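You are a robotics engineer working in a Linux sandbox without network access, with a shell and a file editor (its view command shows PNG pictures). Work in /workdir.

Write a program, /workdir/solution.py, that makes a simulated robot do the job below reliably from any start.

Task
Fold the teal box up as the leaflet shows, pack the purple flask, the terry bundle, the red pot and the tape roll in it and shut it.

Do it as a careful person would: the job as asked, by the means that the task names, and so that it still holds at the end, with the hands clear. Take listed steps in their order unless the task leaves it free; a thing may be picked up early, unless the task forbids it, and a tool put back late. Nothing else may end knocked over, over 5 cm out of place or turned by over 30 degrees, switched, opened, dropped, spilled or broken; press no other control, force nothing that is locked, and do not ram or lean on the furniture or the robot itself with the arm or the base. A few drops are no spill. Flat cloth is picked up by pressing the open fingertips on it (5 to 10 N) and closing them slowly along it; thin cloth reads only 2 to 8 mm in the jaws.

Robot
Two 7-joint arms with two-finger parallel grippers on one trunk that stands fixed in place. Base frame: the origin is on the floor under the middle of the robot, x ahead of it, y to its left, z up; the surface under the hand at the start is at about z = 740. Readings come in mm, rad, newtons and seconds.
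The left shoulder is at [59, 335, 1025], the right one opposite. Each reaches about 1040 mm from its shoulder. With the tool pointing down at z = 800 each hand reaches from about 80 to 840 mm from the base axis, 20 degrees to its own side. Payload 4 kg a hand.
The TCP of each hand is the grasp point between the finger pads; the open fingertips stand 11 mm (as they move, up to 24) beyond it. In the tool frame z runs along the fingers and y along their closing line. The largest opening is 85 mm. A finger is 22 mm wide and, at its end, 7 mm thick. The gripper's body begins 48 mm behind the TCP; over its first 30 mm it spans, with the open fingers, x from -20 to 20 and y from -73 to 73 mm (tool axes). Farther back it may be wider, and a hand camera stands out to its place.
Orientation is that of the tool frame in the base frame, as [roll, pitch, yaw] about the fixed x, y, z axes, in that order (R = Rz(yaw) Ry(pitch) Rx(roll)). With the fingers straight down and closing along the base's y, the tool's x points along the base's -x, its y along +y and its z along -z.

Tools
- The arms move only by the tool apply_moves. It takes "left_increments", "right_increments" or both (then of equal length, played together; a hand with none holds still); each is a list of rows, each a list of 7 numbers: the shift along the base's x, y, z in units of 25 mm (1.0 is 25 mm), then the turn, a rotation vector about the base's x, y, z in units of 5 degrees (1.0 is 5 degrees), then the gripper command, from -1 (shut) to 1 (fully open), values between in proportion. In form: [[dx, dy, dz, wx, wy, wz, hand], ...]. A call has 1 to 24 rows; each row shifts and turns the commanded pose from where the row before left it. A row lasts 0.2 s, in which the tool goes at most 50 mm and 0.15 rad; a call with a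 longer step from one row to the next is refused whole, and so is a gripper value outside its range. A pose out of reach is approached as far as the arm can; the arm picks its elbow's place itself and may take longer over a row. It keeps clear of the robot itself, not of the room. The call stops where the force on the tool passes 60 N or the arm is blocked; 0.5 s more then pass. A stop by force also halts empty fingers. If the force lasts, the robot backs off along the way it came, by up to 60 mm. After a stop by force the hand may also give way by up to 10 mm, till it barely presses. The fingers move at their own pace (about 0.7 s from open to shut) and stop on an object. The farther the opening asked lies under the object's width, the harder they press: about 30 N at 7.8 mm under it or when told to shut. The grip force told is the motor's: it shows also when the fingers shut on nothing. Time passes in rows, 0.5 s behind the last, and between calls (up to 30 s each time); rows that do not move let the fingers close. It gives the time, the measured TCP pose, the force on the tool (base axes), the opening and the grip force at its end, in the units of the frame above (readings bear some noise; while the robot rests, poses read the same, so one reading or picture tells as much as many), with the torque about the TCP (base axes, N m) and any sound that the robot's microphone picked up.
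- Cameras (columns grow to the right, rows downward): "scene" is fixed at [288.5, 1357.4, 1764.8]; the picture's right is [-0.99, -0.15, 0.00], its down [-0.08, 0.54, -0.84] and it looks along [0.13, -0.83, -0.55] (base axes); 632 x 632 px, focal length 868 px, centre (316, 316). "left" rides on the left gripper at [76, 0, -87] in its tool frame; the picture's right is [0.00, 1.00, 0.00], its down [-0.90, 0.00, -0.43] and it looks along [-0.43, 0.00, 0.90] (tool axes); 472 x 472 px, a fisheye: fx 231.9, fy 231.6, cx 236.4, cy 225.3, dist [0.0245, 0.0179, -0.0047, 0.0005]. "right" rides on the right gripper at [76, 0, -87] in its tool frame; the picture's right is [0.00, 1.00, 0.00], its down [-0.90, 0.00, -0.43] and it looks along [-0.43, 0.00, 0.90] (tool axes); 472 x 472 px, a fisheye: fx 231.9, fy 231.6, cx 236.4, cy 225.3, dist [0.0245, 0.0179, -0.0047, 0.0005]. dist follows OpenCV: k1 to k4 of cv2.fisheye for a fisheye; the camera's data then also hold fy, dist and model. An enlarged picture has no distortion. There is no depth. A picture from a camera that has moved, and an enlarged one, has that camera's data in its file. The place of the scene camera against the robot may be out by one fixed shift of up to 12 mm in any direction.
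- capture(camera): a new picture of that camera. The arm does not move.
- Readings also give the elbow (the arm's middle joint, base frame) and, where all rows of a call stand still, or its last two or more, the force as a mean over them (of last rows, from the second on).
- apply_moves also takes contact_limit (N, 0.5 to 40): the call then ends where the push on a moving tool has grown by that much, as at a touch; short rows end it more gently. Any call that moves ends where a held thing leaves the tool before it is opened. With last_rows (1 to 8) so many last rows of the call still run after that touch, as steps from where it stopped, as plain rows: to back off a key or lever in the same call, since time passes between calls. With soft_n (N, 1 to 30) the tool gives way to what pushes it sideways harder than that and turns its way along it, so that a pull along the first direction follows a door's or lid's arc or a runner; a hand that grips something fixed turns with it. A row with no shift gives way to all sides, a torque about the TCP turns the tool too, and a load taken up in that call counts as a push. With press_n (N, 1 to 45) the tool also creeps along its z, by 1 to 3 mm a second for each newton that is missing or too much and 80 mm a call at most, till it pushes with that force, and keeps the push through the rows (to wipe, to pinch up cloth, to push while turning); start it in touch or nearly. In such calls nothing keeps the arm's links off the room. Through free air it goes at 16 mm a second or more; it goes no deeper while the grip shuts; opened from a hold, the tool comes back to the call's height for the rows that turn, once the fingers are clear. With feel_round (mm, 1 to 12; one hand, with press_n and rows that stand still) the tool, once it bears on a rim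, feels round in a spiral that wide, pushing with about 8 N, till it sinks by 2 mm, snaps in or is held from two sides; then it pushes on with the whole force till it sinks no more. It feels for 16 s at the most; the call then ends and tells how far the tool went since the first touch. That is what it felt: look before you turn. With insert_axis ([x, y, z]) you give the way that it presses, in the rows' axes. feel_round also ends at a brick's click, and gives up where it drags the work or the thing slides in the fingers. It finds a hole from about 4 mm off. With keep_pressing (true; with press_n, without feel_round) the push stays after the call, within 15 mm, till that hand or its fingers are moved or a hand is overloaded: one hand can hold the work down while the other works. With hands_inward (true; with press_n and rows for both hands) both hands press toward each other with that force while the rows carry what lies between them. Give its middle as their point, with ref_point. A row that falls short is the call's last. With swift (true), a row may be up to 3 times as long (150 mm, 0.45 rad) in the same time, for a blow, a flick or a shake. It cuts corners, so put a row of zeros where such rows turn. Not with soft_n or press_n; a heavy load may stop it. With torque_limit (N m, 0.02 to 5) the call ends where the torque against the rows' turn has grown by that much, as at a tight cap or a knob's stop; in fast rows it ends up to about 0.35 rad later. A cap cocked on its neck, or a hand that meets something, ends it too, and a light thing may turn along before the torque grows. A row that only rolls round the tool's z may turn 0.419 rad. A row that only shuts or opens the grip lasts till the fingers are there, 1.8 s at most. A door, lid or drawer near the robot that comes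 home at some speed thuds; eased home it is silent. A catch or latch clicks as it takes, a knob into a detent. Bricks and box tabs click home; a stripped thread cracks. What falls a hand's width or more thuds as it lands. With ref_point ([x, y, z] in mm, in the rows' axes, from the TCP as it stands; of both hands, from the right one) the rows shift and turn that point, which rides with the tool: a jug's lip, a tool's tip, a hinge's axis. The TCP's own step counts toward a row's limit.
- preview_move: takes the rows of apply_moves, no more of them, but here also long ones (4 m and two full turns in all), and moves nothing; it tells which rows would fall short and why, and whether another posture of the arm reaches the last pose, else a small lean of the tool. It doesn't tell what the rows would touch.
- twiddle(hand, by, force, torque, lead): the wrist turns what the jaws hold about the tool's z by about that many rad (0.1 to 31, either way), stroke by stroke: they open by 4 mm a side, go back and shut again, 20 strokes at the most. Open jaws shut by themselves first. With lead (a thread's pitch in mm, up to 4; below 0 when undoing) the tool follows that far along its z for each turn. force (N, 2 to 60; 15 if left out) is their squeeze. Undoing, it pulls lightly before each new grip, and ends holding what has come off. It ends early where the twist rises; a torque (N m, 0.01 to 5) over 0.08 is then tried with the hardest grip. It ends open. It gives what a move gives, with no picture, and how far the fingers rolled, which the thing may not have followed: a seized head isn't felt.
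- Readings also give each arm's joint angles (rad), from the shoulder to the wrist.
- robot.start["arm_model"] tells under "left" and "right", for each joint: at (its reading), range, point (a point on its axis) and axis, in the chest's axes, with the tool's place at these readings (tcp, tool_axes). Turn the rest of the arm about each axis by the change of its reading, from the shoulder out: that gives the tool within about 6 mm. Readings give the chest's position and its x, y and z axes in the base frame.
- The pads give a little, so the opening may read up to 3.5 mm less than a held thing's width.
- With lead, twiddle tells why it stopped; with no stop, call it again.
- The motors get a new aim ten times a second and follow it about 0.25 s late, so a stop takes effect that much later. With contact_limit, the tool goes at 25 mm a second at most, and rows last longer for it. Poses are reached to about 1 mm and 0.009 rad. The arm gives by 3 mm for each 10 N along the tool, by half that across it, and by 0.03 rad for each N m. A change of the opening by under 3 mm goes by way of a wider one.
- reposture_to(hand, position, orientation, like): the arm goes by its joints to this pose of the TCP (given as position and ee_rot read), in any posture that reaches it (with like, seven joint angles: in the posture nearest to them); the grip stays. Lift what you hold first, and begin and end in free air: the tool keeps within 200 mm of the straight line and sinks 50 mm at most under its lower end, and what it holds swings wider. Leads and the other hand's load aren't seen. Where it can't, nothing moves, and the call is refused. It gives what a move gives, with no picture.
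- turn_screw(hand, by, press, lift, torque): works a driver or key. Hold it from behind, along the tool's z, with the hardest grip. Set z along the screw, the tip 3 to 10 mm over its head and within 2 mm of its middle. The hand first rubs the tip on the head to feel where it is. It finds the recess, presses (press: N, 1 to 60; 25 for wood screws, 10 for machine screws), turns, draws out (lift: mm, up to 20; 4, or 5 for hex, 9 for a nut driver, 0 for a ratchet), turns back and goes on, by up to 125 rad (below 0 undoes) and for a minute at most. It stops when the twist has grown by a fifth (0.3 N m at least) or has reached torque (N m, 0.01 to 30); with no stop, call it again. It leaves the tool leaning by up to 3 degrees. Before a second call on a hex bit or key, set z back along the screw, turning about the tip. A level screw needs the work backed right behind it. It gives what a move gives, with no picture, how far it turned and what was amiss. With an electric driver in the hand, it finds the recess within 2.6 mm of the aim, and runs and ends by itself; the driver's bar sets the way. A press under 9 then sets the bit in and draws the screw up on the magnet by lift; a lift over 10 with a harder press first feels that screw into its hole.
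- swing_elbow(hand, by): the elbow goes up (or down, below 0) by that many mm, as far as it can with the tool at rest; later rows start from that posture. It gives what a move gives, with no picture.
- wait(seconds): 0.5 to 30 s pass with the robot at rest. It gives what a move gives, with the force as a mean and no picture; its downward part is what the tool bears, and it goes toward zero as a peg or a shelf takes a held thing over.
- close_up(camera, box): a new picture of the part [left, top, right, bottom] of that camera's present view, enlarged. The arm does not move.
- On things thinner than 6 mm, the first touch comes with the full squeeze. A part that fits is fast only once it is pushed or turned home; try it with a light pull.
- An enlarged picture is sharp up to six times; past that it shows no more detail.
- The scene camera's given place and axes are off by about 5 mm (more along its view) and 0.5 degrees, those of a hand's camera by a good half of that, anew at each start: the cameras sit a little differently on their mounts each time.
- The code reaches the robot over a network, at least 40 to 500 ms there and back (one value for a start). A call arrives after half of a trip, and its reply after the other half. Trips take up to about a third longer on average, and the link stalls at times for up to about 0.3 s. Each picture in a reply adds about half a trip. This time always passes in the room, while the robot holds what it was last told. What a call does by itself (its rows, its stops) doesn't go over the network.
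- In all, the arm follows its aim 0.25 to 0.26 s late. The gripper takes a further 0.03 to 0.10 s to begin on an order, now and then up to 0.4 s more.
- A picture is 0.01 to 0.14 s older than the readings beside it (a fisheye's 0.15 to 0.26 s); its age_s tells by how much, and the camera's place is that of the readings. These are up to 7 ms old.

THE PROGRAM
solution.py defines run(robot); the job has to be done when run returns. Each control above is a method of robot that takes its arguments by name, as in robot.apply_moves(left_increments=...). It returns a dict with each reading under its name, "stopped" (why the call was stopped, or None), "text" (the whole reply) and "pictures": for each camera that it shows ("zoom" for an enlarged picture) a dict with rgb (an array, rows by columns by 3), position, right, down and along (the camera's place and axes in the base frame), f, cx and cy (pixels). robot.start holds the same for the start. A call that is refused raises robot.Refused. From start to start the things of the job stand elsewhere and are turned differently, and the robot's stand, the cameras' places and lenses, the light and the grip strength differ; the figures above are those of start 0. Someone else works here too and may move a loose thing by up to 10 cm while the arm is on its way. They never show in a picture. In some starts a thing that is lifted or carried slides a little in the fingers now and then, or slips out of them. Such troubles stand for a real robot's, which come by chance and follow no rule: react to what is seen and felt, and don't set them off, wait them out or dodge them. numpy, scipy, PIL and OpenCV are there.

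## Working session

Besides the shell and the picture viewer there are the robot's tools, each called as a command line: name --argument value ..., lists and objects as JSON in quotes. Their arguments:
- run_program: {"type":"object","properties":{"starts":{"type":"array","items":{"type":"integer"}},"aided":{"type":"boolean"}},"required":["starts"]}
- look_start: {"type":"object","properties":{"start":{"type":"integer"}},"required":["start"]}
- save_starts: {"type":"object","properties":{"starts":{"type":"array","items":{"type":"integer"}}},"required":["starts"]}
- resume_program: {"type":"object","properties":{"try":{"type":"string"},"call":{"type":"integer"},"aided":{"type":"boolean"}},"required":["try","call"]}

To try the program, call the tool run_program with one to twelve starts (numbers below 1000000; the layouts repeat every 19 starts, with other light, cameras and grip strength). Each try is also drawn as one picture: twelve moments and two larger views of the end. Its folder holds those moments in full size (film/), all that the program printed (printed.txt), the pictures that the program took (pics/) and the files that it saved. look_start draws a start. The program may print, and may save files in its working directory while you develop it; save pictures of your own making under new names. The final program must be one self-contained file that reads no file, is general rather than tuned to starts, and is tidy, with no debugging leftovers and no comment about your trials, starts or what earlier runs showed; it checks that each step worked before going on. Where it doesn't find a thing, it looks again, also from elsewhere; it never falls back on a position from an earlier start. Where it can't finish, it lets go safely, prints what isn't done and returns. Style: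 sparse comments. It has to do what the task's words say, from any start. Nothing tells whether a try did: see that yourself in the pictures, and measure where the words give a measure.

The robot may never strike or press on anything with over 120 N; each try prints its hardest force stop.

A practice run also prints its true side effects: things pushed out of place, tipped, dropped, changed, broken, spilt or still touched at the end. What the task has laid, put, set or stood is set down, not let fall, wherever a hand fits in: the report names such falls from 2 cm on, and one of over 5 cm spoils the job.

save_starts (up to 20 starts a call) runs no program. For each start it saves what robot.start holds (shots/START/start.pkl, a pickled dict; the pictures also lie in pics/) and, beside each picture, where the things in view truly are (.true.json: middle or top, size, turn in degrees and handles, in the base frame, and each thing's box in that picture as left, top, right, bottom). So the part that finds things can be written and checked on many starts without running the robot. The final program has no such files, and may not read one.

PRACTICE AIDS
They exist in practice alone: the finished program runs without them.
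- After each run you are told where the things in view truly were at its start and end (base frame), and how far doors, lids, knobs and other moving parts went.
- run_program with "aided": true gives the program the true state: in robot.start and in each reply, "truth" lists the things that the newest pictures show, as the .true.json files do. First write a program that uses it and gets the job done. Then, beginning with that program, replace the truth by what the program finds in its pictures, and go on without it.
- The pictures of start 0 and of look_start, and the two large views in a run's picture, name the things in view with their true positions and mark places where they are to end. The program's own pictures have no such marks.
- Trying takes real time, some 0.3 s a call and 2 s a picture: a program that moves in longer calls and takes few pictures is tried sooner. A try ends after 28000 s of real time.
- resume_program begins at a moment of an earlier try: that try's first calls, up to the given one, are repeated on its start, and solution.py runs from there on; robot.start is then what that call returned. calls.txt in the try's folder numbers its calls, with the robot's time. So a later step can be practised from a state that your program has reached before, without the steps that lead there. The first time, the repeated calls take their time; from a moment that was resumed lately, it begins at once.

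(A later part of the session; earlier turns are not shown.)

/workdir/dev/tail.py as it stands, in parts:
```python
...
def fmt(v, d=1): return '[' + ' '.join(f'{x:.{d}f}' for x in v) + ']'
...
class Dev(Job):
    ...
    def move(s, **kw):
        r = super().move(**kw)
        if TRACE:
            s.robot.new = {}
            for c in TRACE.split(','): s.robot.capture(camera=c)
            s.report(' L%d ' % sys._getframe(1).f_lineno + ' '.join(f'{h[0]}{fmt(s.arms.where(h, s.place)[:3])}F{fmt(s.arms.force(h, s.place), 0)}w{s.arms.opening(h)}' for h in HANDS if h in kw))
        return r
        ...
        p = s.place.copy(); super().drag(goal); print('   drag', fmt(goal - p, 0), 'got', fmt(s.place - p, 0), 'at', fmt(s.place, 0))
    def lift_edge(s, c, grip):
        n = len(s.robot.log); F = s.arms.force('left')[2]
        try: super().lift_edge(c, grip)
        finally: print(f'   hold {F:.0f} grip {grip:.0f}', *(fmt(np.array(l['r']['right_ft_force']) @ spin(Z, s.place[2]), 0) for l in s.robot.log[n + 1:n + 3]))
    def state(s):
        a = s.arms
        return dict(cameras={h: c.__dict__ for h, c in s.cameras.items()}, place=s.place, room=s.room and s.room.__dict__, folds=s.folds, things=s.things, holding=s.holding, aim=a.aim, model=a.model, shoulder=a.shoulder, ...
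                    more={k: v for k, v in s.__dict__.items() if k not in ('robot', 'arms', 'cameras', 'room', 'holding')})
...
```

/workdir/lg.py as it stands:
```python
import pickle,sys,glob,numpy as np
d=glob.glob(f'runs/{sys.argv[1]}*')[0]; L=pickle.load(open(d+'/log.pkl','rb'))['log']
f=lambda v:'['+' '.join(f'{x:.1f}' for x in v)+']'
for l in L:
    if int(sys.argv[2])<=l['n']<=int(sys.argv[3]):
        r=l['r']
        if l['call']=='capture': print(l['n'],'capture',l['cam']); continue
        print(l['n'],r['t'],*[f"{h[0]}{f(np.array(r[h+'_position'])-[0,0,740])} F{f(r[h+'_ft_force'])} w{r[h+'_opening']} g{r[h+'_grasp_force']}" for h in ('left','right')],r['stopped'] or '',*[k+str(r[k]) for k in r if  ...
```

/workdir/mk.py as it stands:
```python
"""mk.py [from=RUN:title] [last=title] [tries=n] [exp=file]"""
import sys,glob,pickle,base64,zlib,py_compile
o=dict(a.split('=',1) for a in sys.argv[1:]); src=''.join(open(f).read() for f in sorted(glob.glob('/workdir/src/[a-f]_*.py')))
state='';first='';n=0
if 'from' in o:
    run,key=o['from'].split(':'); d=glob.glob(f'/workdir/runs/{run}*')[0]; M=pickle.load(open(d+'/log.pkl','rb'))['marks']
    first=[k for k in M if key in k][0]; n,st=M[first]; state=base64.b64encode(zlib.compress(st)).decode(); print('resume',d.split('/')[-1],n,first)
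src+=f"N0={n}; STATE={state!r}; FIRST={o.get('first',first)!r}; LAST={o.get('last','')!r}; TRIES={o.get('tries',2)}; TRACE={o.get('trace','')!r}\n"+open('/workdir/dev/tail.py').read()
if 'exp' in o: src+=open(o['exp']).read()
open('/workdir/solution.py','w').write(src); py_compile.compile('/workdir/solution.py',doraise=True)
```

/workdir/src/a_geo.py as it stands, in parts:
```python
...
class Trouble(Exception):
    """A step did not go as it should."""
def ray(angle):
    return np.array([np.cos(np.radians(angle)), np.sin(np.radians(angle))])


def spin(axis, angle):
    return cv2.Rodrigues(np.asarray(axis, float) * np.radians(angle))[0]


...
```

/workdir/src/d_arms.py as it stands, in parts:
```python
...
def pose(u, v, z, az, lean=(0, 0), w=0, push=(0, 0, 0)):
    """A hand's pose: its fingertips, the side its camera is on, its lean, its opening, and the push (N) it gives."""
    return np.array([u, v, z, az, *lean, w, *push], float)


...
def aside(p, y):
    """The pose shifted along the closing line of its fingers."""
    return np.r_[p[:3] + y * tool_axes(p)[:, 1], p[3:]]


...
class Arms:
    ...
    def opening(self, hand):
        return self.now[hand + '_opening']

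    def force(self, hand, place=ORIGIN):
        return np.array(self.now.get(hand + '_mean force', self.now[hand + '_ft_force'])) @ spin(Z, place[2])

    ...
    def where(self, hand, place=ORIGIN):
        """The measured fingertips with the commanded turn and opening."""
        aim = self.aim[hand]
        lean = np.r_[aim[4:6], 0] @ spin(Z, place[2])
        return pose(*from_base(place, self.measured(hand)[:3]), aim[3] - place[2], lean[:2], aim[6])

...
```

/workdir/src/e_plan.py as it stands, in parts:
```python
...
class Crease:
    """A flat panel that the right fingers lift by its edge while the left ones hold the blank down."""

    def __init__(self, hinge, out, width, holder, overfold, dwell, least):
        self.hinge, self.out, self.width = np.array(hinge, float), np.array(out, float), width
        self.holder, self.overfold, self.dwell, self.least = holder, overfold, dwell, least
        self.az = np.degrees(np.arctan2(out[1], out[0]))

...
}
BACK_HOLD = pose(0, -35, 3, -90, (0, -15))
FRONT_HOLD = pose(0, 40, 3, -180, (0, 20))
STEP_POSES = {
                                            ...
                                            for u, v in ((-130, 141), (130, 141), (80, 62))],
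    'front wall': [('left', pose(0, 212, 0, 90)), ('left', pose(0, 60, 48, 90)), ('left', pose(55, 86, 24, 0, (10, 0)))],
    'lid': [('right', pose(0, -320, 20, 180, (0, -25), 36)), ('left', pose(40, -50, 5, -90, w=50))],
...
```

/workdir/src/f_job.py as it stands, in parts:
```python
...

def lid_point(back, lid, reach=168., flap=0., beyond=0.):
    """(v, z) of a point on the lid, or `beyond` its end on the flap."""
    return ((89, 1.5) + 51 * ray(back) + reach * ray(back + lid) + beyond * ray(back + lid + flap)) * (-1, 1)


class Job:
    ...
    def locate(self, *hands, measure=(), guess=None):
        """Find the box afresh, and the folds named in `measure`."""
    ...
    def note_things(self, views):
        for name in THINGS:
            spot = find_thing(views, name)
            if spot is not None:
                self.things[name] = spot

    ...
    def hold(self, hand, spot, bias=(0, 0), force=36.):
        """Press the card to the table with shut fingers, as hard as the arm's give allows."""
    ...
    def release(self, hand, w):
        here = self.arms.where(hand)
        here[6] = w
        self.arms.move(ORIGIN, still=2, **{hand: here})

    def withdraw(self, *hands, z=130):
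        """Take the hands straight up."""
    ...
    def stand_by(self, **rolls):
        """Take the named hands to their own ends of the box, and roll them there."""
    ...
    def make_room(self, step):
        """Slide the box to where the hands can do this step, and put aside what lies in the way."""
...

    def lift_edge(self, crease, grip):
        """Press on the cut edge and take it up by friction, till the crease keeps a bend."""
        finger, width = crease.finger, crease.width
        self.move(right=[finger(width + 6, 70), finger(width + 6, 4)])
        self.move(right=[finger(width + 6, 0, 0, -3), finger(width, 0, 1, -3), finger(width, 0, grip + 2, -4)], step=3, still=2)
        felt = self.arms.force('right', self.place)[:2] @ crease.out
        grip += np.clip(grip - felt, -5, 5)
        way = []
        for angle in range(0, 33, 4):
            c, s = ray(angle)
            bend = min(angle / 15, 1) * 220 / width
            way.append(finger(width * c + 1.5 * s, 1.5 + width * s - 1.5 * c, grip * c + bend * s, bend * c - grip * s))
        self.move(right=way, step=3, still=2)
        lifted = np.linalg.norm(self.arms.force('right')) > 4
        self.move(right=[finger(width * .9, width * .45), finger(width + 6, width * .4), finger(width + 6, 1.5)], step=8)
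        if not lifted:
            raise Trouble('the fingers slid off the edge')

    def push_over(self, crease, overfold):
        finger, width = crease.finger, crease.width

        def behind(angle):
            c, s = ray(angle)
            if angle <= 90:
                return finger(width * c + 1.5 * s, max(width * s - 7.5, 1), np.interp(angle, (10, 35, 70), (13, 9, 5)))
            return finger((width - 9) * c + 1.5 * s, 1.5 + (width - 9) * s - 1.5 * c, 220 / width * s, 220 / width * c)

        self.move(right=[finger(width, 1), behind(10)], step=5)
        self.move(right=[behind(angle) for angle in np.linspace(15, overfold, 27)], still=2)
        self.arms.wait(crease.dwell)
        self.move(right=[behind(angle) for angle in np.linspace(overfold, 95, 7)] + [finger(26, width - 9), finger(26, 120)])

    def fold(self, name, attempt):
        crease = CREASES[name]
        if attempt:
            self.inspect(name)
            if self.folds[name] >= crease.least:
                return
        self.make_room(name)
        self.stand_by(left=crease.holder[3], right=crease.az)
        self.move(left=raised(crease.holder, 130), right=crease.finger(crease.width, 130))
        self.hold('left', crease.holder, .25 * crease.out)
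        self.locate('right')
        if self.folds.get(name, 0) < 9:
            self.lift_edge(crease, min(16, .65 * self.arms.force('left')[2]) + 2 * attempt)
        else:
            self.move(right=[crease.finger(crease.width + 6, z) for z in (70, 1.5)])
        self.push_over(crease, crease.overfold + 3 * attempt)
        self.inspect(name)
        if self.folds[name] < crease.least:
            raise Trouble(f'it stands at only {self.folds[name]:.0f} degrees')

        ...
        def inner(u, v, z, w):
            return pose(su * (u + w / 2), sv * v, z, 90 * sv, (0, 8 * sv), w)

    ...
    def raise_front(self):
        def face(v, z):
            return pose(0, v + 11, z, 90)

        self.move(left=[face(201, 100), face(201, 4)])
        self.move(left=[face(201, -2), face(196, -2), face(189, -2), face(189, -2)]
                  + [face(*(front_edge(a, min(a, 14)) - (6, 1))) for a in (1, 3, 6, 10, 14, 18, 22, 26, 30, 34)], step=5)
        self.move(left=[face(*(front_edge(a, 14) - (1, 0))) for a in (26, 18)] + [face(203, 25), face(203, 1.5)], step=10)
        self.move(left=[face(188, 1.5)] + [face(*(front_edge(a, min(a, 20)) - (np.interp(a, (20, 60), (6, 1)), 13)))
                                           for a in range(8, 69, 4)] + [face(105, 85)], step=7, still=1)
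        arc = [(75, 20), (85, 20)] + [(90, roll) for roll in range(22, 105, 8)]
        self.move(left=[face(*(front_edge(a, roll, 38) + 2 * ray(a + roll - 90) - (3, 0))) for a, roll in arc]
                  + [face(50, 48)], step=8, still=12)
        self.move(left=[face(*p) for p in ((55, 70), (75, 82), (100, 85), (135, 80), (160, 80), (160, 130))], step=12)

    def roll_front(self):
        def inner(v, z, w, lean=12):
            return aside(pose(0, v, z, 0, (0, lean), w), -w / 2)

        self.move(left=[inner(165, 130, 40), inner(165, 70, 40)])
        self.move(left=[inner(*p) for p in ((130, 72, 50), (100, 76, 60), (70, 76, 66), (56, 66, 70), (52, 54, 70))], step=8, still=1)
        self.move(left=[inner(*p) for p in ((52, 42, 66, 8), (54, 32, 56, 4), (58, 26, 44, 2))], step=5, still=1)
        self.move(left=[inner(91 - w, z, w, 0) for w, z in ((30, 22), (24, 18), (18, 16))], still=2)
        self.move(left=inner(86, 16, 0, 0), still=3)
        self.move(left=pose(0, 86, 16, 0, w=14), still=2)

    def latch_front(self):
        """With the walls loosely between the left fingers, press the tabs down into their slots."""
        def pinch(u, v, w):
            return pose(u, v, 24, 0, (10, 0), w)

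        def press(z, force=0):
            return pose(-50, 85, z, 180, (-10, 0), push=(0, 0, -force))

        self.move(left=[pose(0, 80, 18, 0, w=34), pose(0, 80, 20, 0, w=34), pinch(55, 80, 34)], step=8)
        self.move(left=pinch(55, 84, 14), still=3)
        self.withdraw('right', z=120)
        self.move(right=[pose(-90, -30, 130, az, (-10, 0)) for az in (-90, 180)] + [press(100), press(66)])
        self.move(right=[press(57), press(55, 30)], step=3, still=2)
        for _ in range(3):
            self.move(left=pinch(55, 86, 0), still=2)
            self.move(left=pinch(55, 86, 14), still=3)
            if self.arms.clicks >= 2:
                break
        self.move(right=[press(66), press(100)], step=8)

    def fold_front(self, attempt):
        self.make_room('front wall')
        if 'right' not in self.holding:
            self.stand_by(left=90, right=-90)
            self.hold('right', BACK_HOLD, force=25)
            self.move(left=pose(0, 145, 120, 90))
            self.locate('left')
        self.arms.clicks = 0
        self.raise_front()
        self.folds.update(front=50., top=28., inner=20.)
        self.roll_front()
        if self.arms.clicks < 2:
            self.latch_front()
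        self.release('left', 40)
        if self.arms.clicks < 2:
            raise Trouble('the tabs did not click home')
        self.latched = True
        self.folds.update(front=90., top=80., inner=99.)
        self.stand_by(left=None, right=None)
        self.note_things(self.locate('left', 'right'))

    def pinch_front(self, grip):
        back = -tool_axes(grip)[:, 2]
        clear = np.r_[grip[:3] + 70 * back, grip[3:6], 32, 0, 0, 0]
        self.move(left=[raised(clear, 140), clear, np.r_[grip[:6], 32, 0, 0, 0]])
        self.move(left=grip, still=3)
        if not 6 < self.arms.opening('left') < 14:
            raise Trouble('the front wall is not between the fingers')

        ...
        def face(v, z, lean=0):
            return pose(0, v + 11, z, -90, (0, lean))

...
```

```bash
cd /workdir && head -14 runs/031_start3/calls.txt | cut -c1-200; sed -n '130,136p' runs/031_start3/calls.txt | cut -c1-200; echo; tail -3 runs/031_start3/calls.txt | cut -c1-200; echo; head -12 runs/032_start3/calls.txt | cut -c1-200;  sed -n '20,70p' runs/032_start3/calls.txt | cut -c1-120; echo; sed -n '20,70p' runs/031_start3/calls.txt | cut -c1-120 | head -5
```

```text
1 1.6 s apply_moves
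2 2.9 s wait
3 3.1 s capture
4 3.5 s capture
5 9.4 s apply_moves
6 10.3 s apply_moves
7 11.5 s wait
8 11.7 s capture
9 11.9 s capture
10 14.6 s apply_moves
11 20.1 s apply_moves
12 21.3 s wait
13 21.5 s capture
14 22.9 s apply_moves
130 303.4 s apply_moves
131 305.4 s apply_moves
132 306.6 s wait
133 306.8 s capture
134 309.2 s apply_moves
135 314.7 s apply_moves
136 316.2 s apply_moves

162 391.0 s apply_moves
163 392.3 s apply_moves
164 393.8 s apply_moves

1 1.6 s apply_moves
2 2.9 s wait
3 3.1 s capture
4 3.5 s capture
5 9.4 s apply_moves
6 10.3 s apply_moves
7 11.5 s wait
8 11.7 s capture
9 11.9 s capture
10 14.6 s apply_moves
11 20.1 s apply_moves
12 21.1 s wait
20 33.0 s capture
21 34.2 s apply_moves
22 36.5 s apply_moves
23 38.0 s apply_moves
24 40.1 s apply_moves
25 44.0 s apply_moves
26 46.1 s apply_moves
27 52.4 s apply_moves
28 54.8 s apply_moves
29 56.1 s apply_moves
30 57.6 s apply_moves
31 59.3 s apply_moves
32 60.5 s wait
33 60.7 s capture
34 61.0 s capture
35 62.4 s wait
36 65.4 s apply_moves
37 67.6 s apply_moves
38 71.7 s apply_moves
39 72.7 s apply_moves
40 74.1 s apply_moves
41 75.7 s apply_moves
42 76.9 s wait
43 77.0 s capture
44 77.3 s capture
45 83.4 s apply_moves
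46 84.4 s apply_moves
47 87.7 s apply_moves
48 89.4 s apply_moves
49 91.8 s apply_moves
50 93.0 s wait
51 93.2 s capture
52 95.4 s apply_moves
53 98.2 s apply_moves
54 102.7 s apply_moves
55 104.7 s apply_moves
56 106.2 s apply_moves
57 111.7 s apply_moves
58 113.3 s apply_moves
59 125.9 s wait
60 129.0 s apply_moves
61 130.3 s apply_moves
62 131.8 s apply_moves
63 134.0 s apply_moves
64 135.7 s apply_moves
65 136.9 s wait
66 137.1 s capture
67 137.4 s capture
68 143.7 s apply_moves
69 146.8 s apply_moves
70 150.0 s apply_moves

20 33.4 s capture
21 34.6 s apply_moves
22 37.4 s apply_moves
23 38.9 s apply_moves
24 41.1 s apply_moves
```

View /workdir/runs/032_start3/film.png

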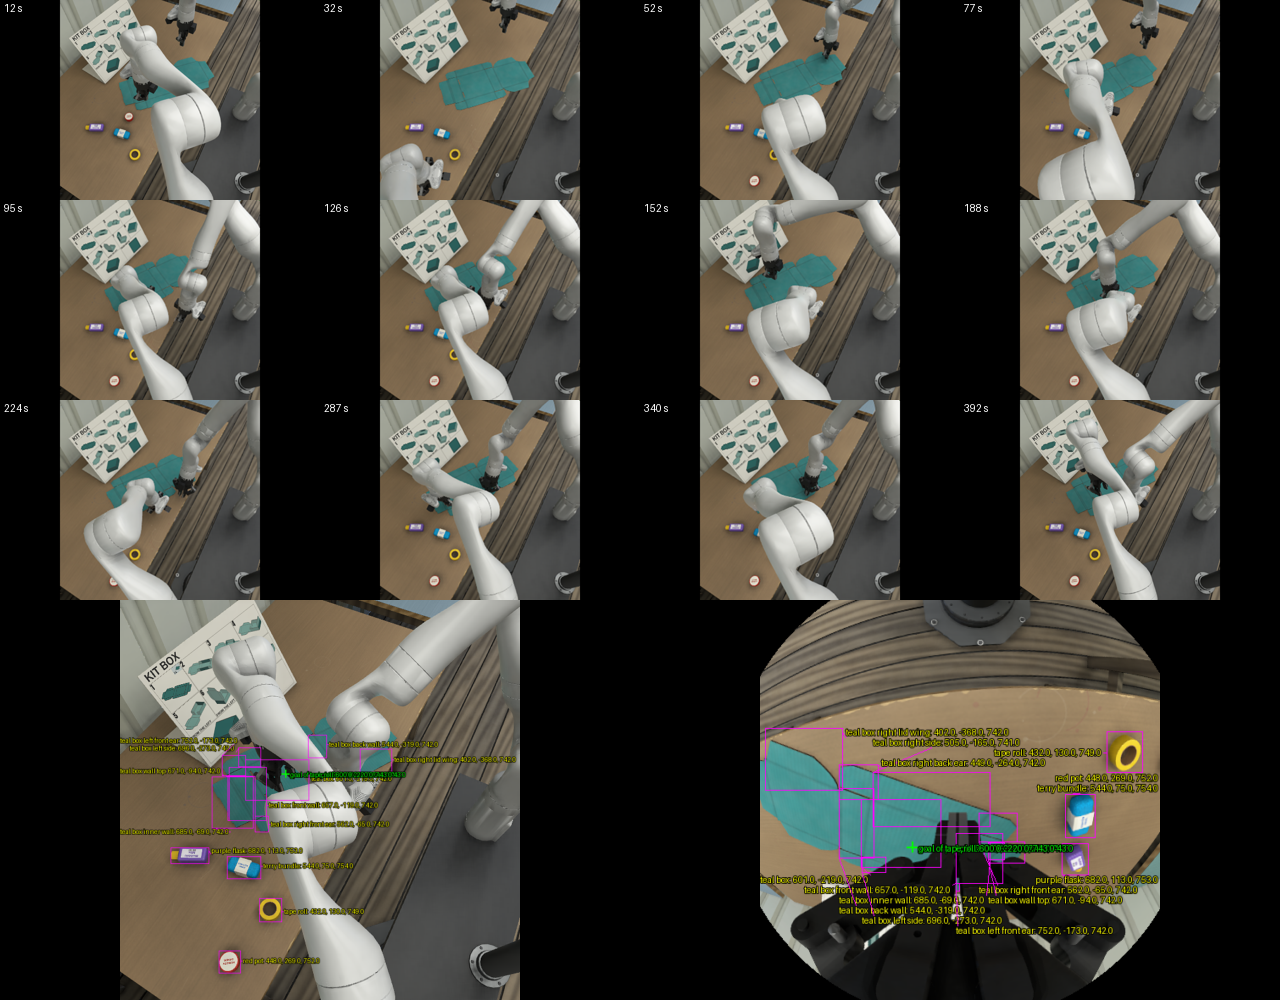

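```bash
cd /workdir && python3 - <<'E'
t=open('dev/tail.py').read()
t=t.replace("        if TRACE:\n","        if TRACE and any(k in getattr(s, 'title', '') for k in TSTEP.split(',')):\n")
open('dev/tail.py','w').write(t)
m=open('mk.py').read()
m=m.replace("""TRACE={o.get('trace','')!r}""","""TRACE={o.get('trace','')!r}; TSTEP={o.get('tstep','')!r}""")
open('mk.py','w').write(m)
E
python3 mk.py tries=1 trace=left tstep='front wall'
```

```text
(no output)
```

run_program --starts '[8]' --aided true

```text
start 8: the program ran to its end; ended at 334 s after 171 calls; force stops 0; side effects: none; picture: runs/033_start8/film.png
truly, at the start (base frame, mm): teal box middle [589.0, -224.0, 741.0], turned 179.0 degrees; purple flask middle [453.0, 89.0, 753.0], turned 0.0 degrees; teal box inside top [589.0, -226.0, 743.0], turned 179.0 degrees; terry bundle middle [660.0, 188.0, 754.0], turned -59.0 degrees; red pot middle [733.0, 27.0, 752.0], turned -146.0 degrees; tape roll middle [578.0, 72.0, 749.0], turned -33.0 degrees; teal box right side middle [479.0, -223.0, 741.0], turned to 0.0 degrees (shut 90.0, open 0.0); teal box right back ear middle [478.0, -338.0, 741.0], turned to 0.0 degrees (shut 90.0, open 0.0); teal box right front ear middle [480.0, -108.0, 741.0], turned to -0.0 degrees (shut 90.0, open 0.0); teal box back wall middle [588.0, -339.0, 741.0], turned to -0.0 degrees (shut 90.0, open 0.0); teal box front wall middle [590.0, -109.0, 741.0], turned to -0.0 degrees (shut 90.0, open 0.0); teal box wall top middle [590.0, -81.0, 741.0], turned to -0.0 degrees (shut 90.0, open 0.0); teal box inner wall middle [590.0, -52.0, 741.0], turned to 0.0 degrees (shut 90.0, open 0.0); teal box left side middle [699.0, -225.0, 741.0], turned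 to 0.0 degrees (shut 90.0, open 0.0); teal box right lid wing middle [487.0, -451.0, 741.0], turned to 0.0 degrees (shut 90.0, open 0.0); teal box left back ear middle [697.0, -339.0, 741.0], turned to 0.0 degrees (shut 90.0, open 0.0)
truly, at the end (base frame, mm): teal box middle [457.0, -181.0, 742.0], turned 180.0 degrees; purple flask middle [453.0, 89.0, 753.0], turned 0.0 degrees; teal box inside top [457.0, -182.0, 743.0], turned 180.0 degrees; terry bundle middle [660.0, 188.0, 754.0], turned -59.0 degrees; red pot middle [733.0, 27.0, 752.0], turned -146.0 degrees; tape roll middle [578.0, 72.0, 749.0], turned -33.0 degrees; teal box left front ear middle [515.0, -94.0, 770.0], turned to 87.4 degrees (shut 90.0, open 0.0); teal box right front ear middle [400.0, -93.0, 769.0], turned to 86.2 degrees (shut 90.0, open 0.0); teal box left side middle [544.0, -181.0, 767.0], turned to 83.3 degrees (shut 90.0, open 0.0); teal box right side middle [371.0, -181.0, 767.0], turned to 85.9 degrees (shut 90.0, open 0.0); teal box front wall middle [457.0, -66.0, 742.0], turned to 0.6 degrees (shut 90.0, open 0.0); teal box wall top middle [457.0, -37.0, 743.0], turned to 7.7 degrees (shut 90.0, open 0.0); teal box inner wall middle [457.0, -9.0, 747.0], turned to -0.3 degrees (shut 90.0, open 0.0); teal box left back ear middle [515.0, -268.0, 770.0], turned to 87.6 degrees (shut 90.0, open 0.0); teal box right back ear middle [399.0, -267.0, 769.0], turned to 88.3 degrees (shut 90.0, open 0.0); teal box back wall middle [456.0, -295.0, 742.0], turned to -0.0 degrees (shut 90.0, open 0.0)
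truly, parts that move: teal box right side turns from 90 (shut) to 0 (open) degrees: 0 at the start, 0 to 143.4 on the way, 85.9 at the end; teal box right back ear turns from 90 (shut) to 0 (open) degrees: 0 at the start, -20.3 to 165.2 on the way, 88.3 at the end; teal box right front ear turns from 90 (shut) to 0 (open) degrees: -0 at the start, -20.3 to 163.8 on the way, 86.2 at the end; teal box back wall turns from 90 (shut) to 0 (open) degrees: -0 at the start, -0.8 to 0.2 on the way, -0 at the end; teal box front wall turns from 90 (shut) to 0 (open) degrees: -0 at the start, -0 to 1.1 on the way, 0.6 at the end; teal box wall top turns from 90 (shut) to 0 (open) degrees: -0 at the start, -1 to 7.7 on the way, 7.7 at the end; teal box inner wall turns from 90 (shut) to 0 (open) degrees: 0 at the start, -1.2 to 0.1 on the way, -0.3 at the end; teal box left side turns from 90 (shut) to 0 (open) degrees: 0 at the start, 0 to 143.8 on the way, 83.3 at the end
look round @0 t0
   @9 [588.5 -223.9 -0.5] edge 346.0 leaf [764 -261] 4.5 214 things 4 [-1.2 0.7 1.4 -0.1 -0.1 -0.1] [2.3 -1.4 -5.6 -0.0 -0.4 0.1]
fold the near side @9 t10
   drag [-137 46 1] got [-97 34 -1] at [491 -190 -2]
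   drag [-39 12 2] got [-28 10 1] at [463 -180 -1]
   hold 29 grip 16 [-14 -0 -1] [-13 -1 2]
   @51 est s-=85 e--=-8 e-+=-8 s-=85
fold the far side @51 t95
   hold 35 grip 16 [17 -0 4] [16 -2 4]
   @74 est s+=85 e+-=-9 e++=-9 s+=86
fold the back ears @74 t155
   @80 ERR[-1.4 0.5 -0.1] tilt0
   @87 e--=88 s-=83
   @94 e+-=88
fold the front ears @94 t201
   @103 ERR[-0.5 1.8 -0.2] tilt0
   @110 e-+=86 ERR[-0.3 2.0 0.1] tilt0
   @117 e++=87 s+=84 ERR[0.2 1.8 0.0] tilt0
fold the front wall @117 t254
   @119 L854 l[0.3 211.2 4.9]F[-0 -0 0]w0.0 ERR[0.2 1.8 0.0] tilt0
   @122 L855 l[-0.3 173.5 70.6]F[0 1 -0]w0.0 ERR[0.2 1.8 0.0] tilt0
   @124 L857 l[-0.8 213.5 2.1]F[-1 0 -0]w0.0 ERR[0.2 1.8 0.0] tilt0
   @127 L858 l[-0.0 115.4 85.7]F[-0 -1 0]w0.0 top=8 ERR[0.2 1.8 0.0] tilt0
   @130 L861 l[-0.2 60.8 49.1]F[-0 -0 -0]w0.0 ERR[0.2 1.8 0.0] tilt0
   @132 L863 l[-0.2 170.8 130.9]F[-0 -0 0]w0.0 ERR[0.2 1.8 0.0] tilt0
   @134 L869 l[-0.6 184.8 66.0]F[-1 -0 0]w40.2 ERR[0.2 1.8 0.0] tilt0
   @136 L870 l[-0.3 85.8 47.4]F[0 -0 -0]w70.5 ERR[0.2 1.8 0.0] tilt0
   @138 L871 l[0.1 79.8 25.7]F[1 -0 -0]w44.4 ERR[0.2 1.8 0.0] tilt0
   @140 L872 l[-0.1 81.5 17.4]F[-0 -0 0]w17.6 ERR[0.2 1.8 0.0] tilt0
   @142 L873 l[0.5 85.9 17.1]F[0 -0 -0]w0.0 ERR[0.2 1.8 0.0] tilt0
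   @144 L874 l[0.1 86.1 16.9]F[-0 -0 0]w14.0 ERR[0.2 1.8 0.0] tilt0
   @146 L884 l[55.2 79.5 24.7]F[-1 -1 0]w33.9 ERR[0.2 1.8 0.0] tilt0
   @148 L885 l[55.5 83.1 24.9]F[0 -0 -0]w14.0 ERR[0.2 1.8 0.0] tilt0
   @153 L887 r[-50.4 85.0 65.6]F[0 -1 0]w0.0 ERR[0.2 1.8 0.0] tilt0
   @155 L888 r[-51.5 82.7 50.2]F[2 -2 23]w0.0 e-+=90 s-=92 ERR[6.4 1.0 -1.0] tilt1
   @157 L890 l[55.6 85.2 24.8]F[-0 -1 -0]w3.2 e++=89 ERR[7.2 1.8 -0.5] tilt0
   @159 L891 l[55.1 85.3 25.5]F[0 -0 0]w13.9 e++=87 ERR[7.2 1.8 -0.5] tilt0
   @161 L890 l[54.8 85.7 25.5]F[-1 -1 0]w2.9 ERR[7.2 1.4 -0.8] tilt0
   @163 L891 l[54.6 85.7 25.3]F[0 0 -0]w13.8 ERR[7.2 1.2 -0.8] tilt0
   @165 L890 l[54.4 85.6 25.3]F[-0 0 -0]w2.6 ERR[7.2 1.0 -0.8] tilt0
   @167 L891 l[54.4 85.5 25.3]F[-0 0 0]w14.0 ERR[7.2 1.0 -0.8] tilt0
   @169 L894 r[-50.5 84.3 99.7]F[-1 -0 -0]w0.0 e-+=86 s-=86 ERR[8.4 1.8 -1.1] tilt0
  TROUBLE the tabs did not click home @ 170 fold_front [911]
end 171 333.6
```

```bash
cd /workdir && python3 lg.py 033 119 121; python3 - <<'E'
s=open('src/f_job.py').read()
a=s.index("    def lift_edge(self, crease, grip):"); b=s.index("    def push_over(self")
s=s[:a]+'''    def lift_edge(self, hand, crease, grip, top=32):
        """Press on the cut edge and take it up by friction, till the crease keeps a bend."""
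        finger, width = crease.finger, crease.width
        self.move(**{hand: [finger(width + 6, 70), finger(width + 6, 4)]})
        self.move(**{hand: [finger(width + 6, 0, 0, -3), finger(width, 0, 1, -3), finger(width, 0, grip + 2, -4)]}, step=3, still=2)
        felt = self.arms.force(hand, self.place)[:2] @ crease.out
        grip += np.clip(grip - felt, -5, 5)
        way = []
        for angle in range(0, top + 1, 4):
            c, s = ray(angle)
            bend = min(angle / 15, 1) * 220 / width
            way.append(finger(width * c + 1.5 * s, 1.5 + width * s - 1.5 * c, grip * c + bend * s, bend * c - grip * s))
        self.move(**{hand: way}, step=4, still=2)
        lifted = np.linalg.norm(self.arms.force(hand)) > 3
        self.move(**{hand: [finger(width * .9, width * .45), finger(width + 6, width * .35), finger(width + 6, 1.5)]}, step=8)
        if not lifted:
            raise Trouble('the fingers slid off the edge')

'''+s[b:]
s=s.replace("self.lift_edge(crease, min(16","self.lift_edge('right', crease, min(16")
a=s.index("        self.move(left=[face(201, 100), face(201, 4)])"); b=s.index("        self.move(left=[face(188, 1.5)]")
s=s[:a]+"        self.lift_edge('left', FRONT, 13, 40)\n"+s[b:]
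open('src/f_job.py','w').write(s)
s=open('src/e_plan.py').read()
s=s.replace("BACK_HOLD = pose(","FRONT = Crease((0, 89), (0, 1), 106)\nBACK_HOLD = pose(")
s=s.replace("width, holder, overfold, dwell, least):","width, holder=None, overfold=0, dwell=0, least=0):")
open('src/e_plan.py','w').write(s)
t=open('dev/tail.py').read()
a=t.index("    def lift_edge(s"); b=t.index("    def state(s)")
t=t[:a]+'''    def lift_edge(s, h, c, grip, *a):
        n = len(s.robot.log); F = s.arms.force('left' if h == 'right' else 'right')[2]
        try: super().lift_edge(h, c, grip, *a)
        finally: print(f'   hold {F:.0f} grip {grip:.0f}', *(fmt(np.array(l['r'][h + '_ft_force']) @ spin(Z, s.place[2]), 0) for l in [l for l in s.robot.log[n:] if l['call'] == 'apply_moves'][1:-1]))
'''+t[b:]
open('dev/tail.py','w').write(t)
E
python3 mk.py from='033:front wall' tries=1 trace=left tstep='front wall'
```

```text
119 capture left
120 261.2 l[469.5 2.4 83.2] F[0.2 -0.2 0.4] w0.0 g17.3 r[462.8 -222.6 28.0] F[0.5 -0.4 27.8] w0.0 g11.3 
121 262.6 l[468.6 -5.8 94.8] F[0.2 0.5 -0.3] w0.0 g17.2 r[462.8 -222.6 28.0] F[0.2 -0.1 28.8] w0.0 g11.5 
resume 033_start8 117 fold the front wall
```

resume_program --try "033_start8" --call 117 --aided true

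```text
start 8: the program ran to its end; ended at 333 s after 55 calls; force stops 0; side effects: none; picture: runs/034_start8/film.png
truly, at the start (base frame, mm): teal box middle [589.0, -224.0, 741.0], turned 179.0 degrees; purple flask middle [453.0, 89.0, 753.0], turned 0.0 degrees; teal box inside top [589.0, -226.0, 743.0], turned 179.0 degrees; terry bundle middle [660.0, 188.0, 754.0], turned -59.0 degrees; red pot middle [733.0, 27.0, 752.0], turned -146.0 degrees; tape roll middle [578.0, 72.0, 749.0], turned -33.0 degrees; teal box right side middle [479.0, -223.0, 741.0], turned to 0.0 degrees (shut 90.0, open 0.0); teal box right back ear middle [478.0, -338.0, 741.0], turned to 0.0 degrees (shut 90.0, open 0.0); teal box right front ear middle [480.0, -108.0, 741.0], turned to -0.0 degrees (shut 90.0, open 0.0); teal box back wall middle [588.0, -339.0, 741.0], turned to -0.0 degrees (shut 90.0, open 0.0); teal box front wall middle [590.0, -109.0, 741.0], turned to -0.0 degrees (shut 90.0, open 0.0); teal box wall top middle [590.0, -81.0, 741.0], turned to -0.0 degrees (shut 90.0, open 0.0); teal box inner wall middle [590.0, -52.0, 741.0], turned to 0.0 degrees (shut 90.0, open 0.0); teal box left side middle [699.0, -225.0, 741.0], turned to 0.0 degrees (shut 90.0, open 0.0); teal box right lid wing middle [487.0, -451.0, 741.0], turned to 0.0 degrees (shut 90.0, open 0.0); teal box left back ear middle [697.0, -339.0, 741.0], turned to 0.0 degrees (shut 90.0, open 0.0)
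truly, at the end (base frame, mm): teal box middle [468.0, -178.0, 742.0], turned -180.0 degrees; purple flask middle [453.0, 89.0, 753.0], turned 0.0 degrees; teal box inside top [468.0, -179.0, 743.0], turned -180.0 degrees; terry bundle middle [660.0, 188.0, 754.0], turned -59.0 degrees; red pot middle [733.0, 27.0, 752.0], turned -146.0 degrees; tape roll middle [578.0, 72.0, 749.0], turned -33.0 degrees; teal box inner wall middle [467.0, -79.0, 802.0], turned to 39.9 degrees (shut 90.0, open 0.0); teal box left front ear middle [524.0, -89.0, 769.0], turned to 85.5 degrees (shut 90.0, open 0.0); teal box right front ear middle [410.0, -90.0, 769.0], turned to 86.1 degrees (shut 90.0, open 0.0); teal box wall top middle [467.0, -57.0, 784.0], turned to 55.2 degrees (shut 90.0, open 0.0); teal box front wall middle [467.0, -72.0, 761.0], turned to 50.6 degrees (shut 90.0, open 0.0); teal box left side middle [554.0, -177.0, 767.0], turned to 85.7 degrees (shut 90.0, open 0.0); teal box right side middle [382.0, -178.0, 767.0], turned to 85.3 degrees (shut 90.0, open 0.0); teal box left back ear middle [526.0, -264.0, 769.0], turned to 87.7 degrees (shut 90.0, open 0.0); teal box right back ear middle [411.0, -265.0, 769.0], turned to 86.9 degrees (shut 90.0, open 0.0); teal box back wall middle [468.0, -293.0, 742.0], turned to -0.0 degrees (shut 90.0, open 0.0)
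truly, parts that move: teal box right side turns from 90 (shut) to 0 (open) degrees: 0 at the start, 0 to 142.4 on the way, 85.3 at the end; teal box right back ear turns from 90 (shut) to 0 (open) degrees: 0 at the start, -17.5 to 166.4 on the way, 86.9 at the end; teal box right front ear turns from 90 (shut) to 0 (open) degrees: -0 at the start, -17.6 to 163.1 on the way, 86.1 at the end; teal box back wall turns from 90 (shut) to 0 (open) degrees: -0 at the start, -0.1 to 0.3 on the way, -0 at the end; teal box front wall turns from 90 (shut) to 0 (open) degrees: -0 at the start, -0 to 90.8 on the way, 50.6 at the end; teal box wall top turns from 90 (shut) to 0 (open) degrees: -0 at the start, -0.1 to 97.5 on the way, 55.2 at the end; teal box inner wall turns from 90 (shut) to 0 (open) degrees: 0 at the start, 0 to 69.6 on the way, 39.9 at the end; teal box left side turns from 90 (shut) to 0 (open) degrees: 0 at the start, 0 to 143.2 on the way, 85.7 at the end
fold the front wall @117 t0
   @119 L771 l[-1.3 211.7 5.1]F[-1 -0 0]w0.0 e++=85 ERR[0.0 1.8 -0.1] tilt0
   @121 L772 l[-2.1 204.8 -0.1]F[0 14 2]w0.0 ERR[0.0 2.0 -0.2] tilt0
   @123 L780 l[-2.3 177.3 68.2]F[1 5 2]w0.0 front=28 inner=13 top=14 ERR[0.0 2.6 -0.2] tilt0
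   @125 L782 l[-1.4 212.0 2.8]F[-0 -1 1]w0.0 front=8 inner=0 top=0 ERR[0.0 2.6 -0.2] tilt0
   hold 29 grip 13 [1 14 2] [1 4 2]
   @128 L856 l[-1.2 115.8 85.8]F[-0 2 0]w0.0 front=74 inner=7 top=8 ERR[0.0 2.6 -0.2] tilt0
   @131 L859 l[-1.0 57.7 55.0]F[-1 -1 8]w0.0 front=84 inner=32 e++=89 e-+=90 s-=85 top=69 ERR[0.0 2.6 -0.2] tilt0
   @133 L861 l[-1.2 170.6 131.0]F[0 0 0]w0.0 front=47 inner=15 e++=85 e-+=86 top=37 ERR[0.0 2.6 -0.2] tilt0
   @135 L867 l[-1.5 184.8 66.2]F[0 -1 -1]w40.2 ERR[0.0 2.6 -0.2] tilt0
   @137 L868 l[-0.8 85.7 49.5]F[0 1 3]w70.9 front=91 inner=25 e++=96 e-+=96 top=63 ERR[0.0 2.6 -0.2] tilt0
   @139 L869 l[-0.4 78.0 29.6]F[1 -1 4]w44.9 inner=34 e++=92 s+=90 e-+=92 s-=90 top=98 ERR[0.0 2.6 -0.2] tilt0
   @141 L870 l[-0.7 78.1 23.0]F[-0 -1 8]w20.1 inner=61 e++=90 e-+=90 ERR[0.0 2.6 -0.2] tilt0
   @143 L871 l[-0.6 78.8 23.2]F[1 -6 8]w19.8 front=89 inner=64 ERR[0.0 2.6 -0.2] tilt0
   @145 L872 l[-0.7 79.0 23.0]F[-0 -7 6]w19.8 ERR[0.0 2.6 -0.2] tilt0
   @147 L882 l[53.1 77.8 25.7]F[-2 -3 3]w34.5 inner=58 top=88 ERR[0.0 2.6 -0.2] tilt0
   @149 L883 l[53.9 79.8 25.1]F[0 -7 -0]w19.0 inner=68 top=93 ERR[0.0 2.4 -0.2] tilt0
   @154 L885 r[-49.7 84.5 65.3]F[-0 -0 0]w0.1 ERR[-2.0 -1.2 -0.4] tilt0
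   @156 L886 r[-51.1 84.8 54.7]F[-0 -1 30]w0.1 ERR[-2.0 -1.2 -0.4] tilt0
   @158 L888 l[55.1 83.4 25.3]F[2 -2 -0]w19.0 ERR[-2.6 -1.2 -0.6] tilt0
   @160 L889 l[55.1 84.0 25.1]F[3 -2 -0]w19.0 ERR[-2.6 -1.4 -1.0] tilt0
   @162 L888 l[55.1 84.4 25.3]F[2 -2 0]w18.9 ERR[-2.8 -1.4 -1.1] tilt0
   @164 L889 l[55.1 84.6 25.2]F[2 -1 0]w19.2 ERR[-2.8 -1.8 -1.1] tilt0
   @166 L888 l[55.1 84.9 25.5]F[3 -1 -0]w19.2 ERR[-2.8 -2.2 -1.2] tilt0
   @168 L889 l[55.0 84.9 25.3]F[0 0 0]w19.2 ERR[-2.8 -2.2 -1.2] tilt0
   @170 L892 r[-50.0 83.9 99.3]F[-0 -0 0]w0.1 inner=70 ERR[-2.8 -1.6 -1.1] tilt0
  TROUBLE the tabs did not click home @ 171 fold_front [909]
end 172 333.0
```

```bash
cd /workdir && python3 - <<'E'
s=open('src/f_job.py').read()
a=s.index("        self.move(left=[inner(*p) for p in ((52, 42, 66, 8)"); b=s.index("    def latch_front(self")
s=s[:a]+'''        self.move(left=[inner(*p) for p in ((50, 42, 66, 8), (51, 31, 54, 4), (54, 23, 42, 2), (60, 16, 32, 0))], step=5, still=1)
        # Rising as they shut, the fingers draw the tabs up off the floor.
        for _ in range(3):
            self.move(left=[inner(91 - w, z, w, 0) for w, z in ((27, 13), (23, 13))], still=1)
            self.move(left=[inner(91 - w, z, w, 0) for w, z in ((19, 15), (15, 18))] + [pose(0, 86, z, 0) for z in range(20, 33, 2)], still=1)
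            if self.arms.opening('left') < 12.5:
                break
        else:
            raise Trouble('the inner wall is stuck')
        self.move(left=pose(0, 86, 24, 0, w=14), still=2)

'''+s[b:]
a=s.index("        if 'right' not in self.holding:"); b=s.index("        self.arms.clicks = 0")
s=s[:a]+'''        self.stand_by(left=90, right=-90)
        self.hold('right', MIDDLE_HOLD)
        self.move(left=pose(0, 145, 120, 90))
        self.locate('left')
'''+s[b:]
open('src/f_job.py','w').write(s)
s=open('src/e_plan.py').read()
s=s.replace("FRONT_HOLD = pose(","MIDDLE_HOLD = pose(0, 5, 3, -90, (0, -30))\nFRONT_HOLD = pose(")
open('src/e_plan.py','w').write(s)
E
python3 mk.py from='033:front wall' tries=1 trace=left tstep='front wall'
```

```text
resume 033_start8 117 fold the front wall
```

resume_program --try "033_start8" --call 117 --aided true

```text
start 8: the program ran to its end; ended at 350 s after 66 calls; force stops 0; side effects: none; picture: runs/035_start8/film.png
truly, at the start (base frame, mm): teal box middle [589.0, -224.0, 741.0], turned 179.0 degrees; purple flask middle [453.0, 89.0, 753.0], turned 0.0 degrees; teal box inside top [589.0, -226.0, 743.0], turned 179.0 degrees; terry bundle middle [660.0, 188.0, 754.0], turned -59.0 degrees; red pot middle [733.0, 27.0, 752.0], turned -146.0 degrees; tape roll middle [578.0, 72.0, 749.0], turned -33.0 degrees; teal box right side middle [479.0, -223.0, 741.0], turned to 0.0 degrees (shut 90.0, open 0.0); teal box right back ear middle [478.0, -338.0, 741.0], turned to 0.0 degrees (shut 90.0, open 0.0); teal box right front ear middle [480.0, -108.0, 741.0], turned to -0.0 degrees (shut 90.0, open 0.0); teal box back wall middle [588.0, -339.0, 741.0], turned to -0.0 degrees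 (shut 90.0, open 0.0); teal box front wall middle [590.0, -109.0, 741.0], turned to -0.0 degrees (shut 90.0, open 0.0); teal box wall top middle [590.0, -81.0, 741.0], turned to -0.0 degrees (shut 90.0, open 0.0); teal box inner wall middle [590.0, -52.0, 741.0], turned to 0.0 degrees (shut 90.0, open 0.0); teal box left side middle [699.0, -225.0, 741.0], turned to 0.0 degrees (shut 90.0, open 0.0); teal box right lid wing middle [487.0, -451.0, 741.0], turned to 0.0 degrees (shut 90.0, open 0.0); teal box left back ear middle [697.0, -339.0, 741.0], turned to 0.0 degrees (shut 90.0, open 0.0)
truly, at the end (base frame, mm): teal box middle [467.0, -175.0, 742.0], turned -179.0 degrees; purple flask middle [453.0, 89.0, 753.0], turned 0.0 degrees; teal box inside top [467.0, -177.0, 743.0], turned -179.0 degrees; terry bundle middle [660.0, 188.0, 754.0], turned -59.0 degrees; red pot middle [733.0, 27.0, 752.0], turned -146.0 degrees; tape roll middle [578.0, 72.0, 749.0], turned -33.0 degrees; teal box inner wall middle [466.0, -80.0, 794.0], turned to 62.7 degrees (shut 90.0, open 0.0); teal box left front ear middle [523.0, -86.0, 769.0], turned to 85.5 degrees (shut 90.0, open 0.0); teal box right front ear middle [409.0, -88.0, 769.0], turned to 86.1 degrees (shut 90.0, open 0.0); teal box wall top middle [466.0, -55.0, 785.0], turned to 51.7 degrees (shut 90.0, open 0.0); teal box front wall middle [466.0, -70.0, 761.0], turned to 51.0 degrees (shut 90.0, open 0.0); teal box left side middle [553.0, -174.0, 767.0], turned to 85.7 degrees (shut 90.0, open 0.0); teal box right side middle [381.0, -176.0, 767.0], turned to 85.3 degrees (shut 90.0, open 0.0); teal box left back ear middle [525.0, -261.0, 769.0], turned to 87.7 degrees (shut 90.0, open 0.0); teal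 box right back ear middle [410.0, -263.0, 769.0], turned to 86.9 degrees (shut 90.0, open 0.0); teal box back wall middle [468.0, -290.0, 742.0], turned to -0.0 degrees (shut 90.0, open 0.0)
truly, parts that move: teal box right side turns from 90 (shut) to 0 (open) degrees: 0 at the start, 0 to 90.2 on the way, 85.3 at the end; teal box right back ear turns from 90 (shut) to 0 (open) degrees: 0 at the start, 0 to 87.3 on the way, 86.9 at the end; teal box right front ear turns from 90 (shut) to 0 (open) degrees: -0 at the start, -0 to 98.7 on the way, 86.1 at the end; teal box back wall turns from 90 (shut) to 0 (open) degrees: -0 at the start, -0.9 to 0.3 on the way, -0 at the end; teal box front wall turns from 90 (shut) to 0 (open) degrees: -0 at the start, -0 to 90.9 on the way, 51 at the end; teal box wall top turns from 90 (shut) to 0 (open) degrees: -0 at the start, -0.1 to 97.3 on the way, 51.7 at the end; teal box inner wall turns from 90 (shut) to 0 (open) degrees: 0 at the start, 0 to 110.1 on the way, 62.7 at the end; teal box left side turns from 90 (shut) to 0 (open) degrees: 0 at the start, 0 to 90.2 on the way, 85.7 at the end
fold the front wall @117 t0
   @122 L679 r[1.7 4.2 8.4]F[-0 -0 0]w0.1 e++=85 ERR[0.0 1.8 -0.1] tilt0
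   @124 L683 r[1.6 4.3 7.4]F[-0 -2 45]w0.1 ERR[0.0 1.8 -0.1] tilt0
   @126 L905 l[-1.1 144.3 121.4]F[-0 -0 0]w0.0 ERR[0.0 1.8 -0.1] tilt0
   @128 ERR[0.8 1.5 0.1] tilt0
   @130 L772 l[-0.4 211.9 3.6]F[-0 -0 0]w0.0 ERR[0.8 1.5 0.1] tilt0
   @132 L773 l[0.3 205.6 -0.4]F[1 13 3]w0.0 ERR[0.8 1.5 0.1] tilt0
   @134 L781 l[-0.3 177.3 66.7]F[1 4 2]w0.0 front=24 inner=14 top=20 ERR[0.8 1.7 -0.0] tilt0
   @136 L783 l[0.4 212.4 2.0]F[1 -1 -0]w0.0 front=6 inner=0 top=5 ERR[0.8 1.7 -0.0] tilt0
   hold 45 grip 13 [1 13 4] [0 5 2]
   @139 L857 l[0.3 115.7 84.5]F[-0 2 1]w0.0 front=72 inner=6 top=12 ERR[0.8 1.7 -0.0] tilt0
   @142 L860 l[-0.0 56.2 55.4]F[-1 -2 11]w0.0 front=88 inner=33 e++=100 e-+=98 s-=85 top=63 ERR[0.8 1.5 0.1] tilt0
   @144 L862 l[-0.1 170.5 129.7]F[-1 0 -0]w0.0 front=48 inner=16 e++=85 e-+=86 top=34 ERR[0.8 1.5 0.1] tilt0
   @146 L868 l[-0.8 185.1 64.6]F[-0 -1 1]w40.2 ERR[0.8 1.5 0.1] tilt0
   @148 L869 l[-0.4 85.3 48.0]F[-0 -0 3]w71.9 front=91 inner=28 e++=96 e-+=96 top=61 ERR[0.8 1.5 0.1] tilt0
   @150 L870 l[-0.4 73.5 17.2]F[0 -2 4]w33.1 inner=48 e++=91 s+=90 e-+=91 s-=90 top=97 ERR[0.8 1.5 0.1] tilt0
   @152 L873 l[-0.8 77.3 13.5]F[1 -3 3]w24.2 inner=61 ERR[0.8 1.5 0.1] tilt0
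   @154 L874 l[-2.3 85.3 18.0]F[3 -7 -19]w9.8 inner=110 top=70
   @156 L879 l[-0.5 86.2 23.6]F[0 0 -0]w13.4
   @158 L889 l[55.3 79.9 23.8]F[-1 1 0]w34.0
   @160 L890 l[54.8 83.7 23.7]F[0 0 -0]w13.9
   @165 L892 r[-49.3 84.1 65.7]F[-0 -0 0]w0.1 front=89 inner=98 top=72
   @167 L893 r[-49.3 84.4 56.0]F[2 -2 32]w0.1 inner=95 top=76
   @169 L895 l[55.3 85.3 23.3]F[1 -2 -0]w15.0 ERR[0.8 -0.7 -0.8] tilt0
   @171 L896 l[54.3 85.8 23.3]F[-2 -0 0]w15.3 ERR[0.2 -1.1 -0.8] tilt0
   @173 L895 l[54.5 85.7 23.5]F[-4 1 2]w15.2 ERR[0.2 -1.1 -0.8] tilt0
   @175 L896 l[53.9 86.0 22.8]F[-1 -0 -0]w15.5 ERR[0.8 -1.3 -0.8] tilt0
   @177 L895 l[54.1 85.7 23.1]F[-3 0 0]w14.9 ERR[0.6 -1.3 -0.8] tilt0
   @179 L896 l[54.6 86.6 22.6]F[-0 -1 0]w15.8 ERR[0.0 -1.5 -1.0] tilt1
   @181 L899 r[-49.1 84.5 100.7]F[0 -1 -0]w0.1 ERR[-0.2 -2.1 -1.3] tilt0
  TROUBLE the tabs did not click home @ 182 fold_front [915]
end 183 349.9
```

```bash
cd /workdir && python3 - <<'E'
s=open('src/f_job.py').read()
a=s.index("    def roll_front(self):"); b=s.index("    def pinch_front(self")
s=s[:a]+'''    def roll_front(self):
        self.move(left=[astride(165, 130, 40, 12), astride(165, 70, 40, 12)])
        self.move(left=[astride(*p, 12) for p in ((130, 72, 50), (100, 76, 60), (70, 76, 66), (56, 66, 70), (52, 54, 70))], step=8)
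        self.move(left=[astride(*p) for p in ((50, 42, 66, 8), (51, 31, 54, 4), (54, 23, 42, 2), (60, 16, 32))], step=5)

    def squeeze_front(self):
        """Rising as they shut, the fingers draw the tabs up off the floor and bring them over their slots."""
        for _ in range(3):
            self.move(left=[astride(64, 13, 27), astride(68, 13, 23)], still=1)
            self.move(left=[astride(72, 15, 19), astride(76, 18, 15)] + [astride(86, z, 0) for z in range(20, 31, 2)], still=1)
            if self.arms.opening('left') < 12:
                self.move(left=self.arms.where('left', self.place), still=1)
                return
        raise Trouble('the inner wall is stuck')

    def press_tabs(self, force):
        """Press on the wall's top and ease the grip, so that the tabs drop into their slots."""
        def press(z, force=0):
            return pose(-50, 85, z, 180, (-10, 0), push=(0, 0, -force))

        self.withdraw('right', z=100)
        self.move(right=[pose(-50, 5, 110, 180, (-10, 0)), press(100), press(66)])
        self.holding['right'] = press(55, force)
        self.move(right=[press(57), self.holding['right']], step=3, still=2)
        for w in (5, 9, 14):
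            self.release('left', w)
        self.withdraw('right', z=110)
        self.move(right=pose(-50, 5, 110, 180, (-10, 0)))

    def fold_front(self, attempt):
        self.make_room('front wall')
        self.stand_by(left=90, right=MIDDLE_HOLD[3])
        self.hold('right', MIDDLE_HOLD, force=32)
        self.move(left=pose(0, 145, 120, 90))
        self.locate('left')
        self.arms.clicks = 0
        self.raise_front()
        self.folds.update(front=50., top=32., inner=18.)
        self.roll_front()
        for force in (30, 36, 42):
            self.hold('right', MIDDLE_HOLD, force=32)
            self.squeeze_front()
            if not self.arms.clicks:
                self.press_tabs(force)
            if self.arms.clicks:
                break
        self.release('left', 40)
        if not self.arms.clicks:
            raise Trouble('the tabs did not click home')
        self.latched = True
        self.folds.update(front=90., top=80., inner=99.)
        self.stand_by(left=None, right=None)
        self.note_things(self.locate('left', 'right'))

'''+s[b:]
s=s.replace('''def lid_point(''','''def astride(v, z, w, lean=0):
    """The left hand astride the front wall, placed by the face of its inner finger."""
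    return aside(pose(48, v, z, 0, (8, lean), w), -w / 2)


def lid_point(''')
open('src/f_job.py','w').write(s)
s=open('src/e_plan.py').read()
s=s.replace("MIDDLE_HOLD = pose(0, 5, 3, -90, (0, -30))","MIDDLE_HOLD = pose(30, 5, 4, 180, (0, -30))")
s=s.replace("('left', pose(55, 86, 24, 0, (10, 0)))]","('left', pose(48, 86, 13, 0, (8, 0)))]")
open('src/e_plan.py','w').write(s)
E
python3 mk.py from='033:front wall' tries=1 trace=left tstep='front wall'
```

```text
resume 033_start8 117 fold the front wall
```

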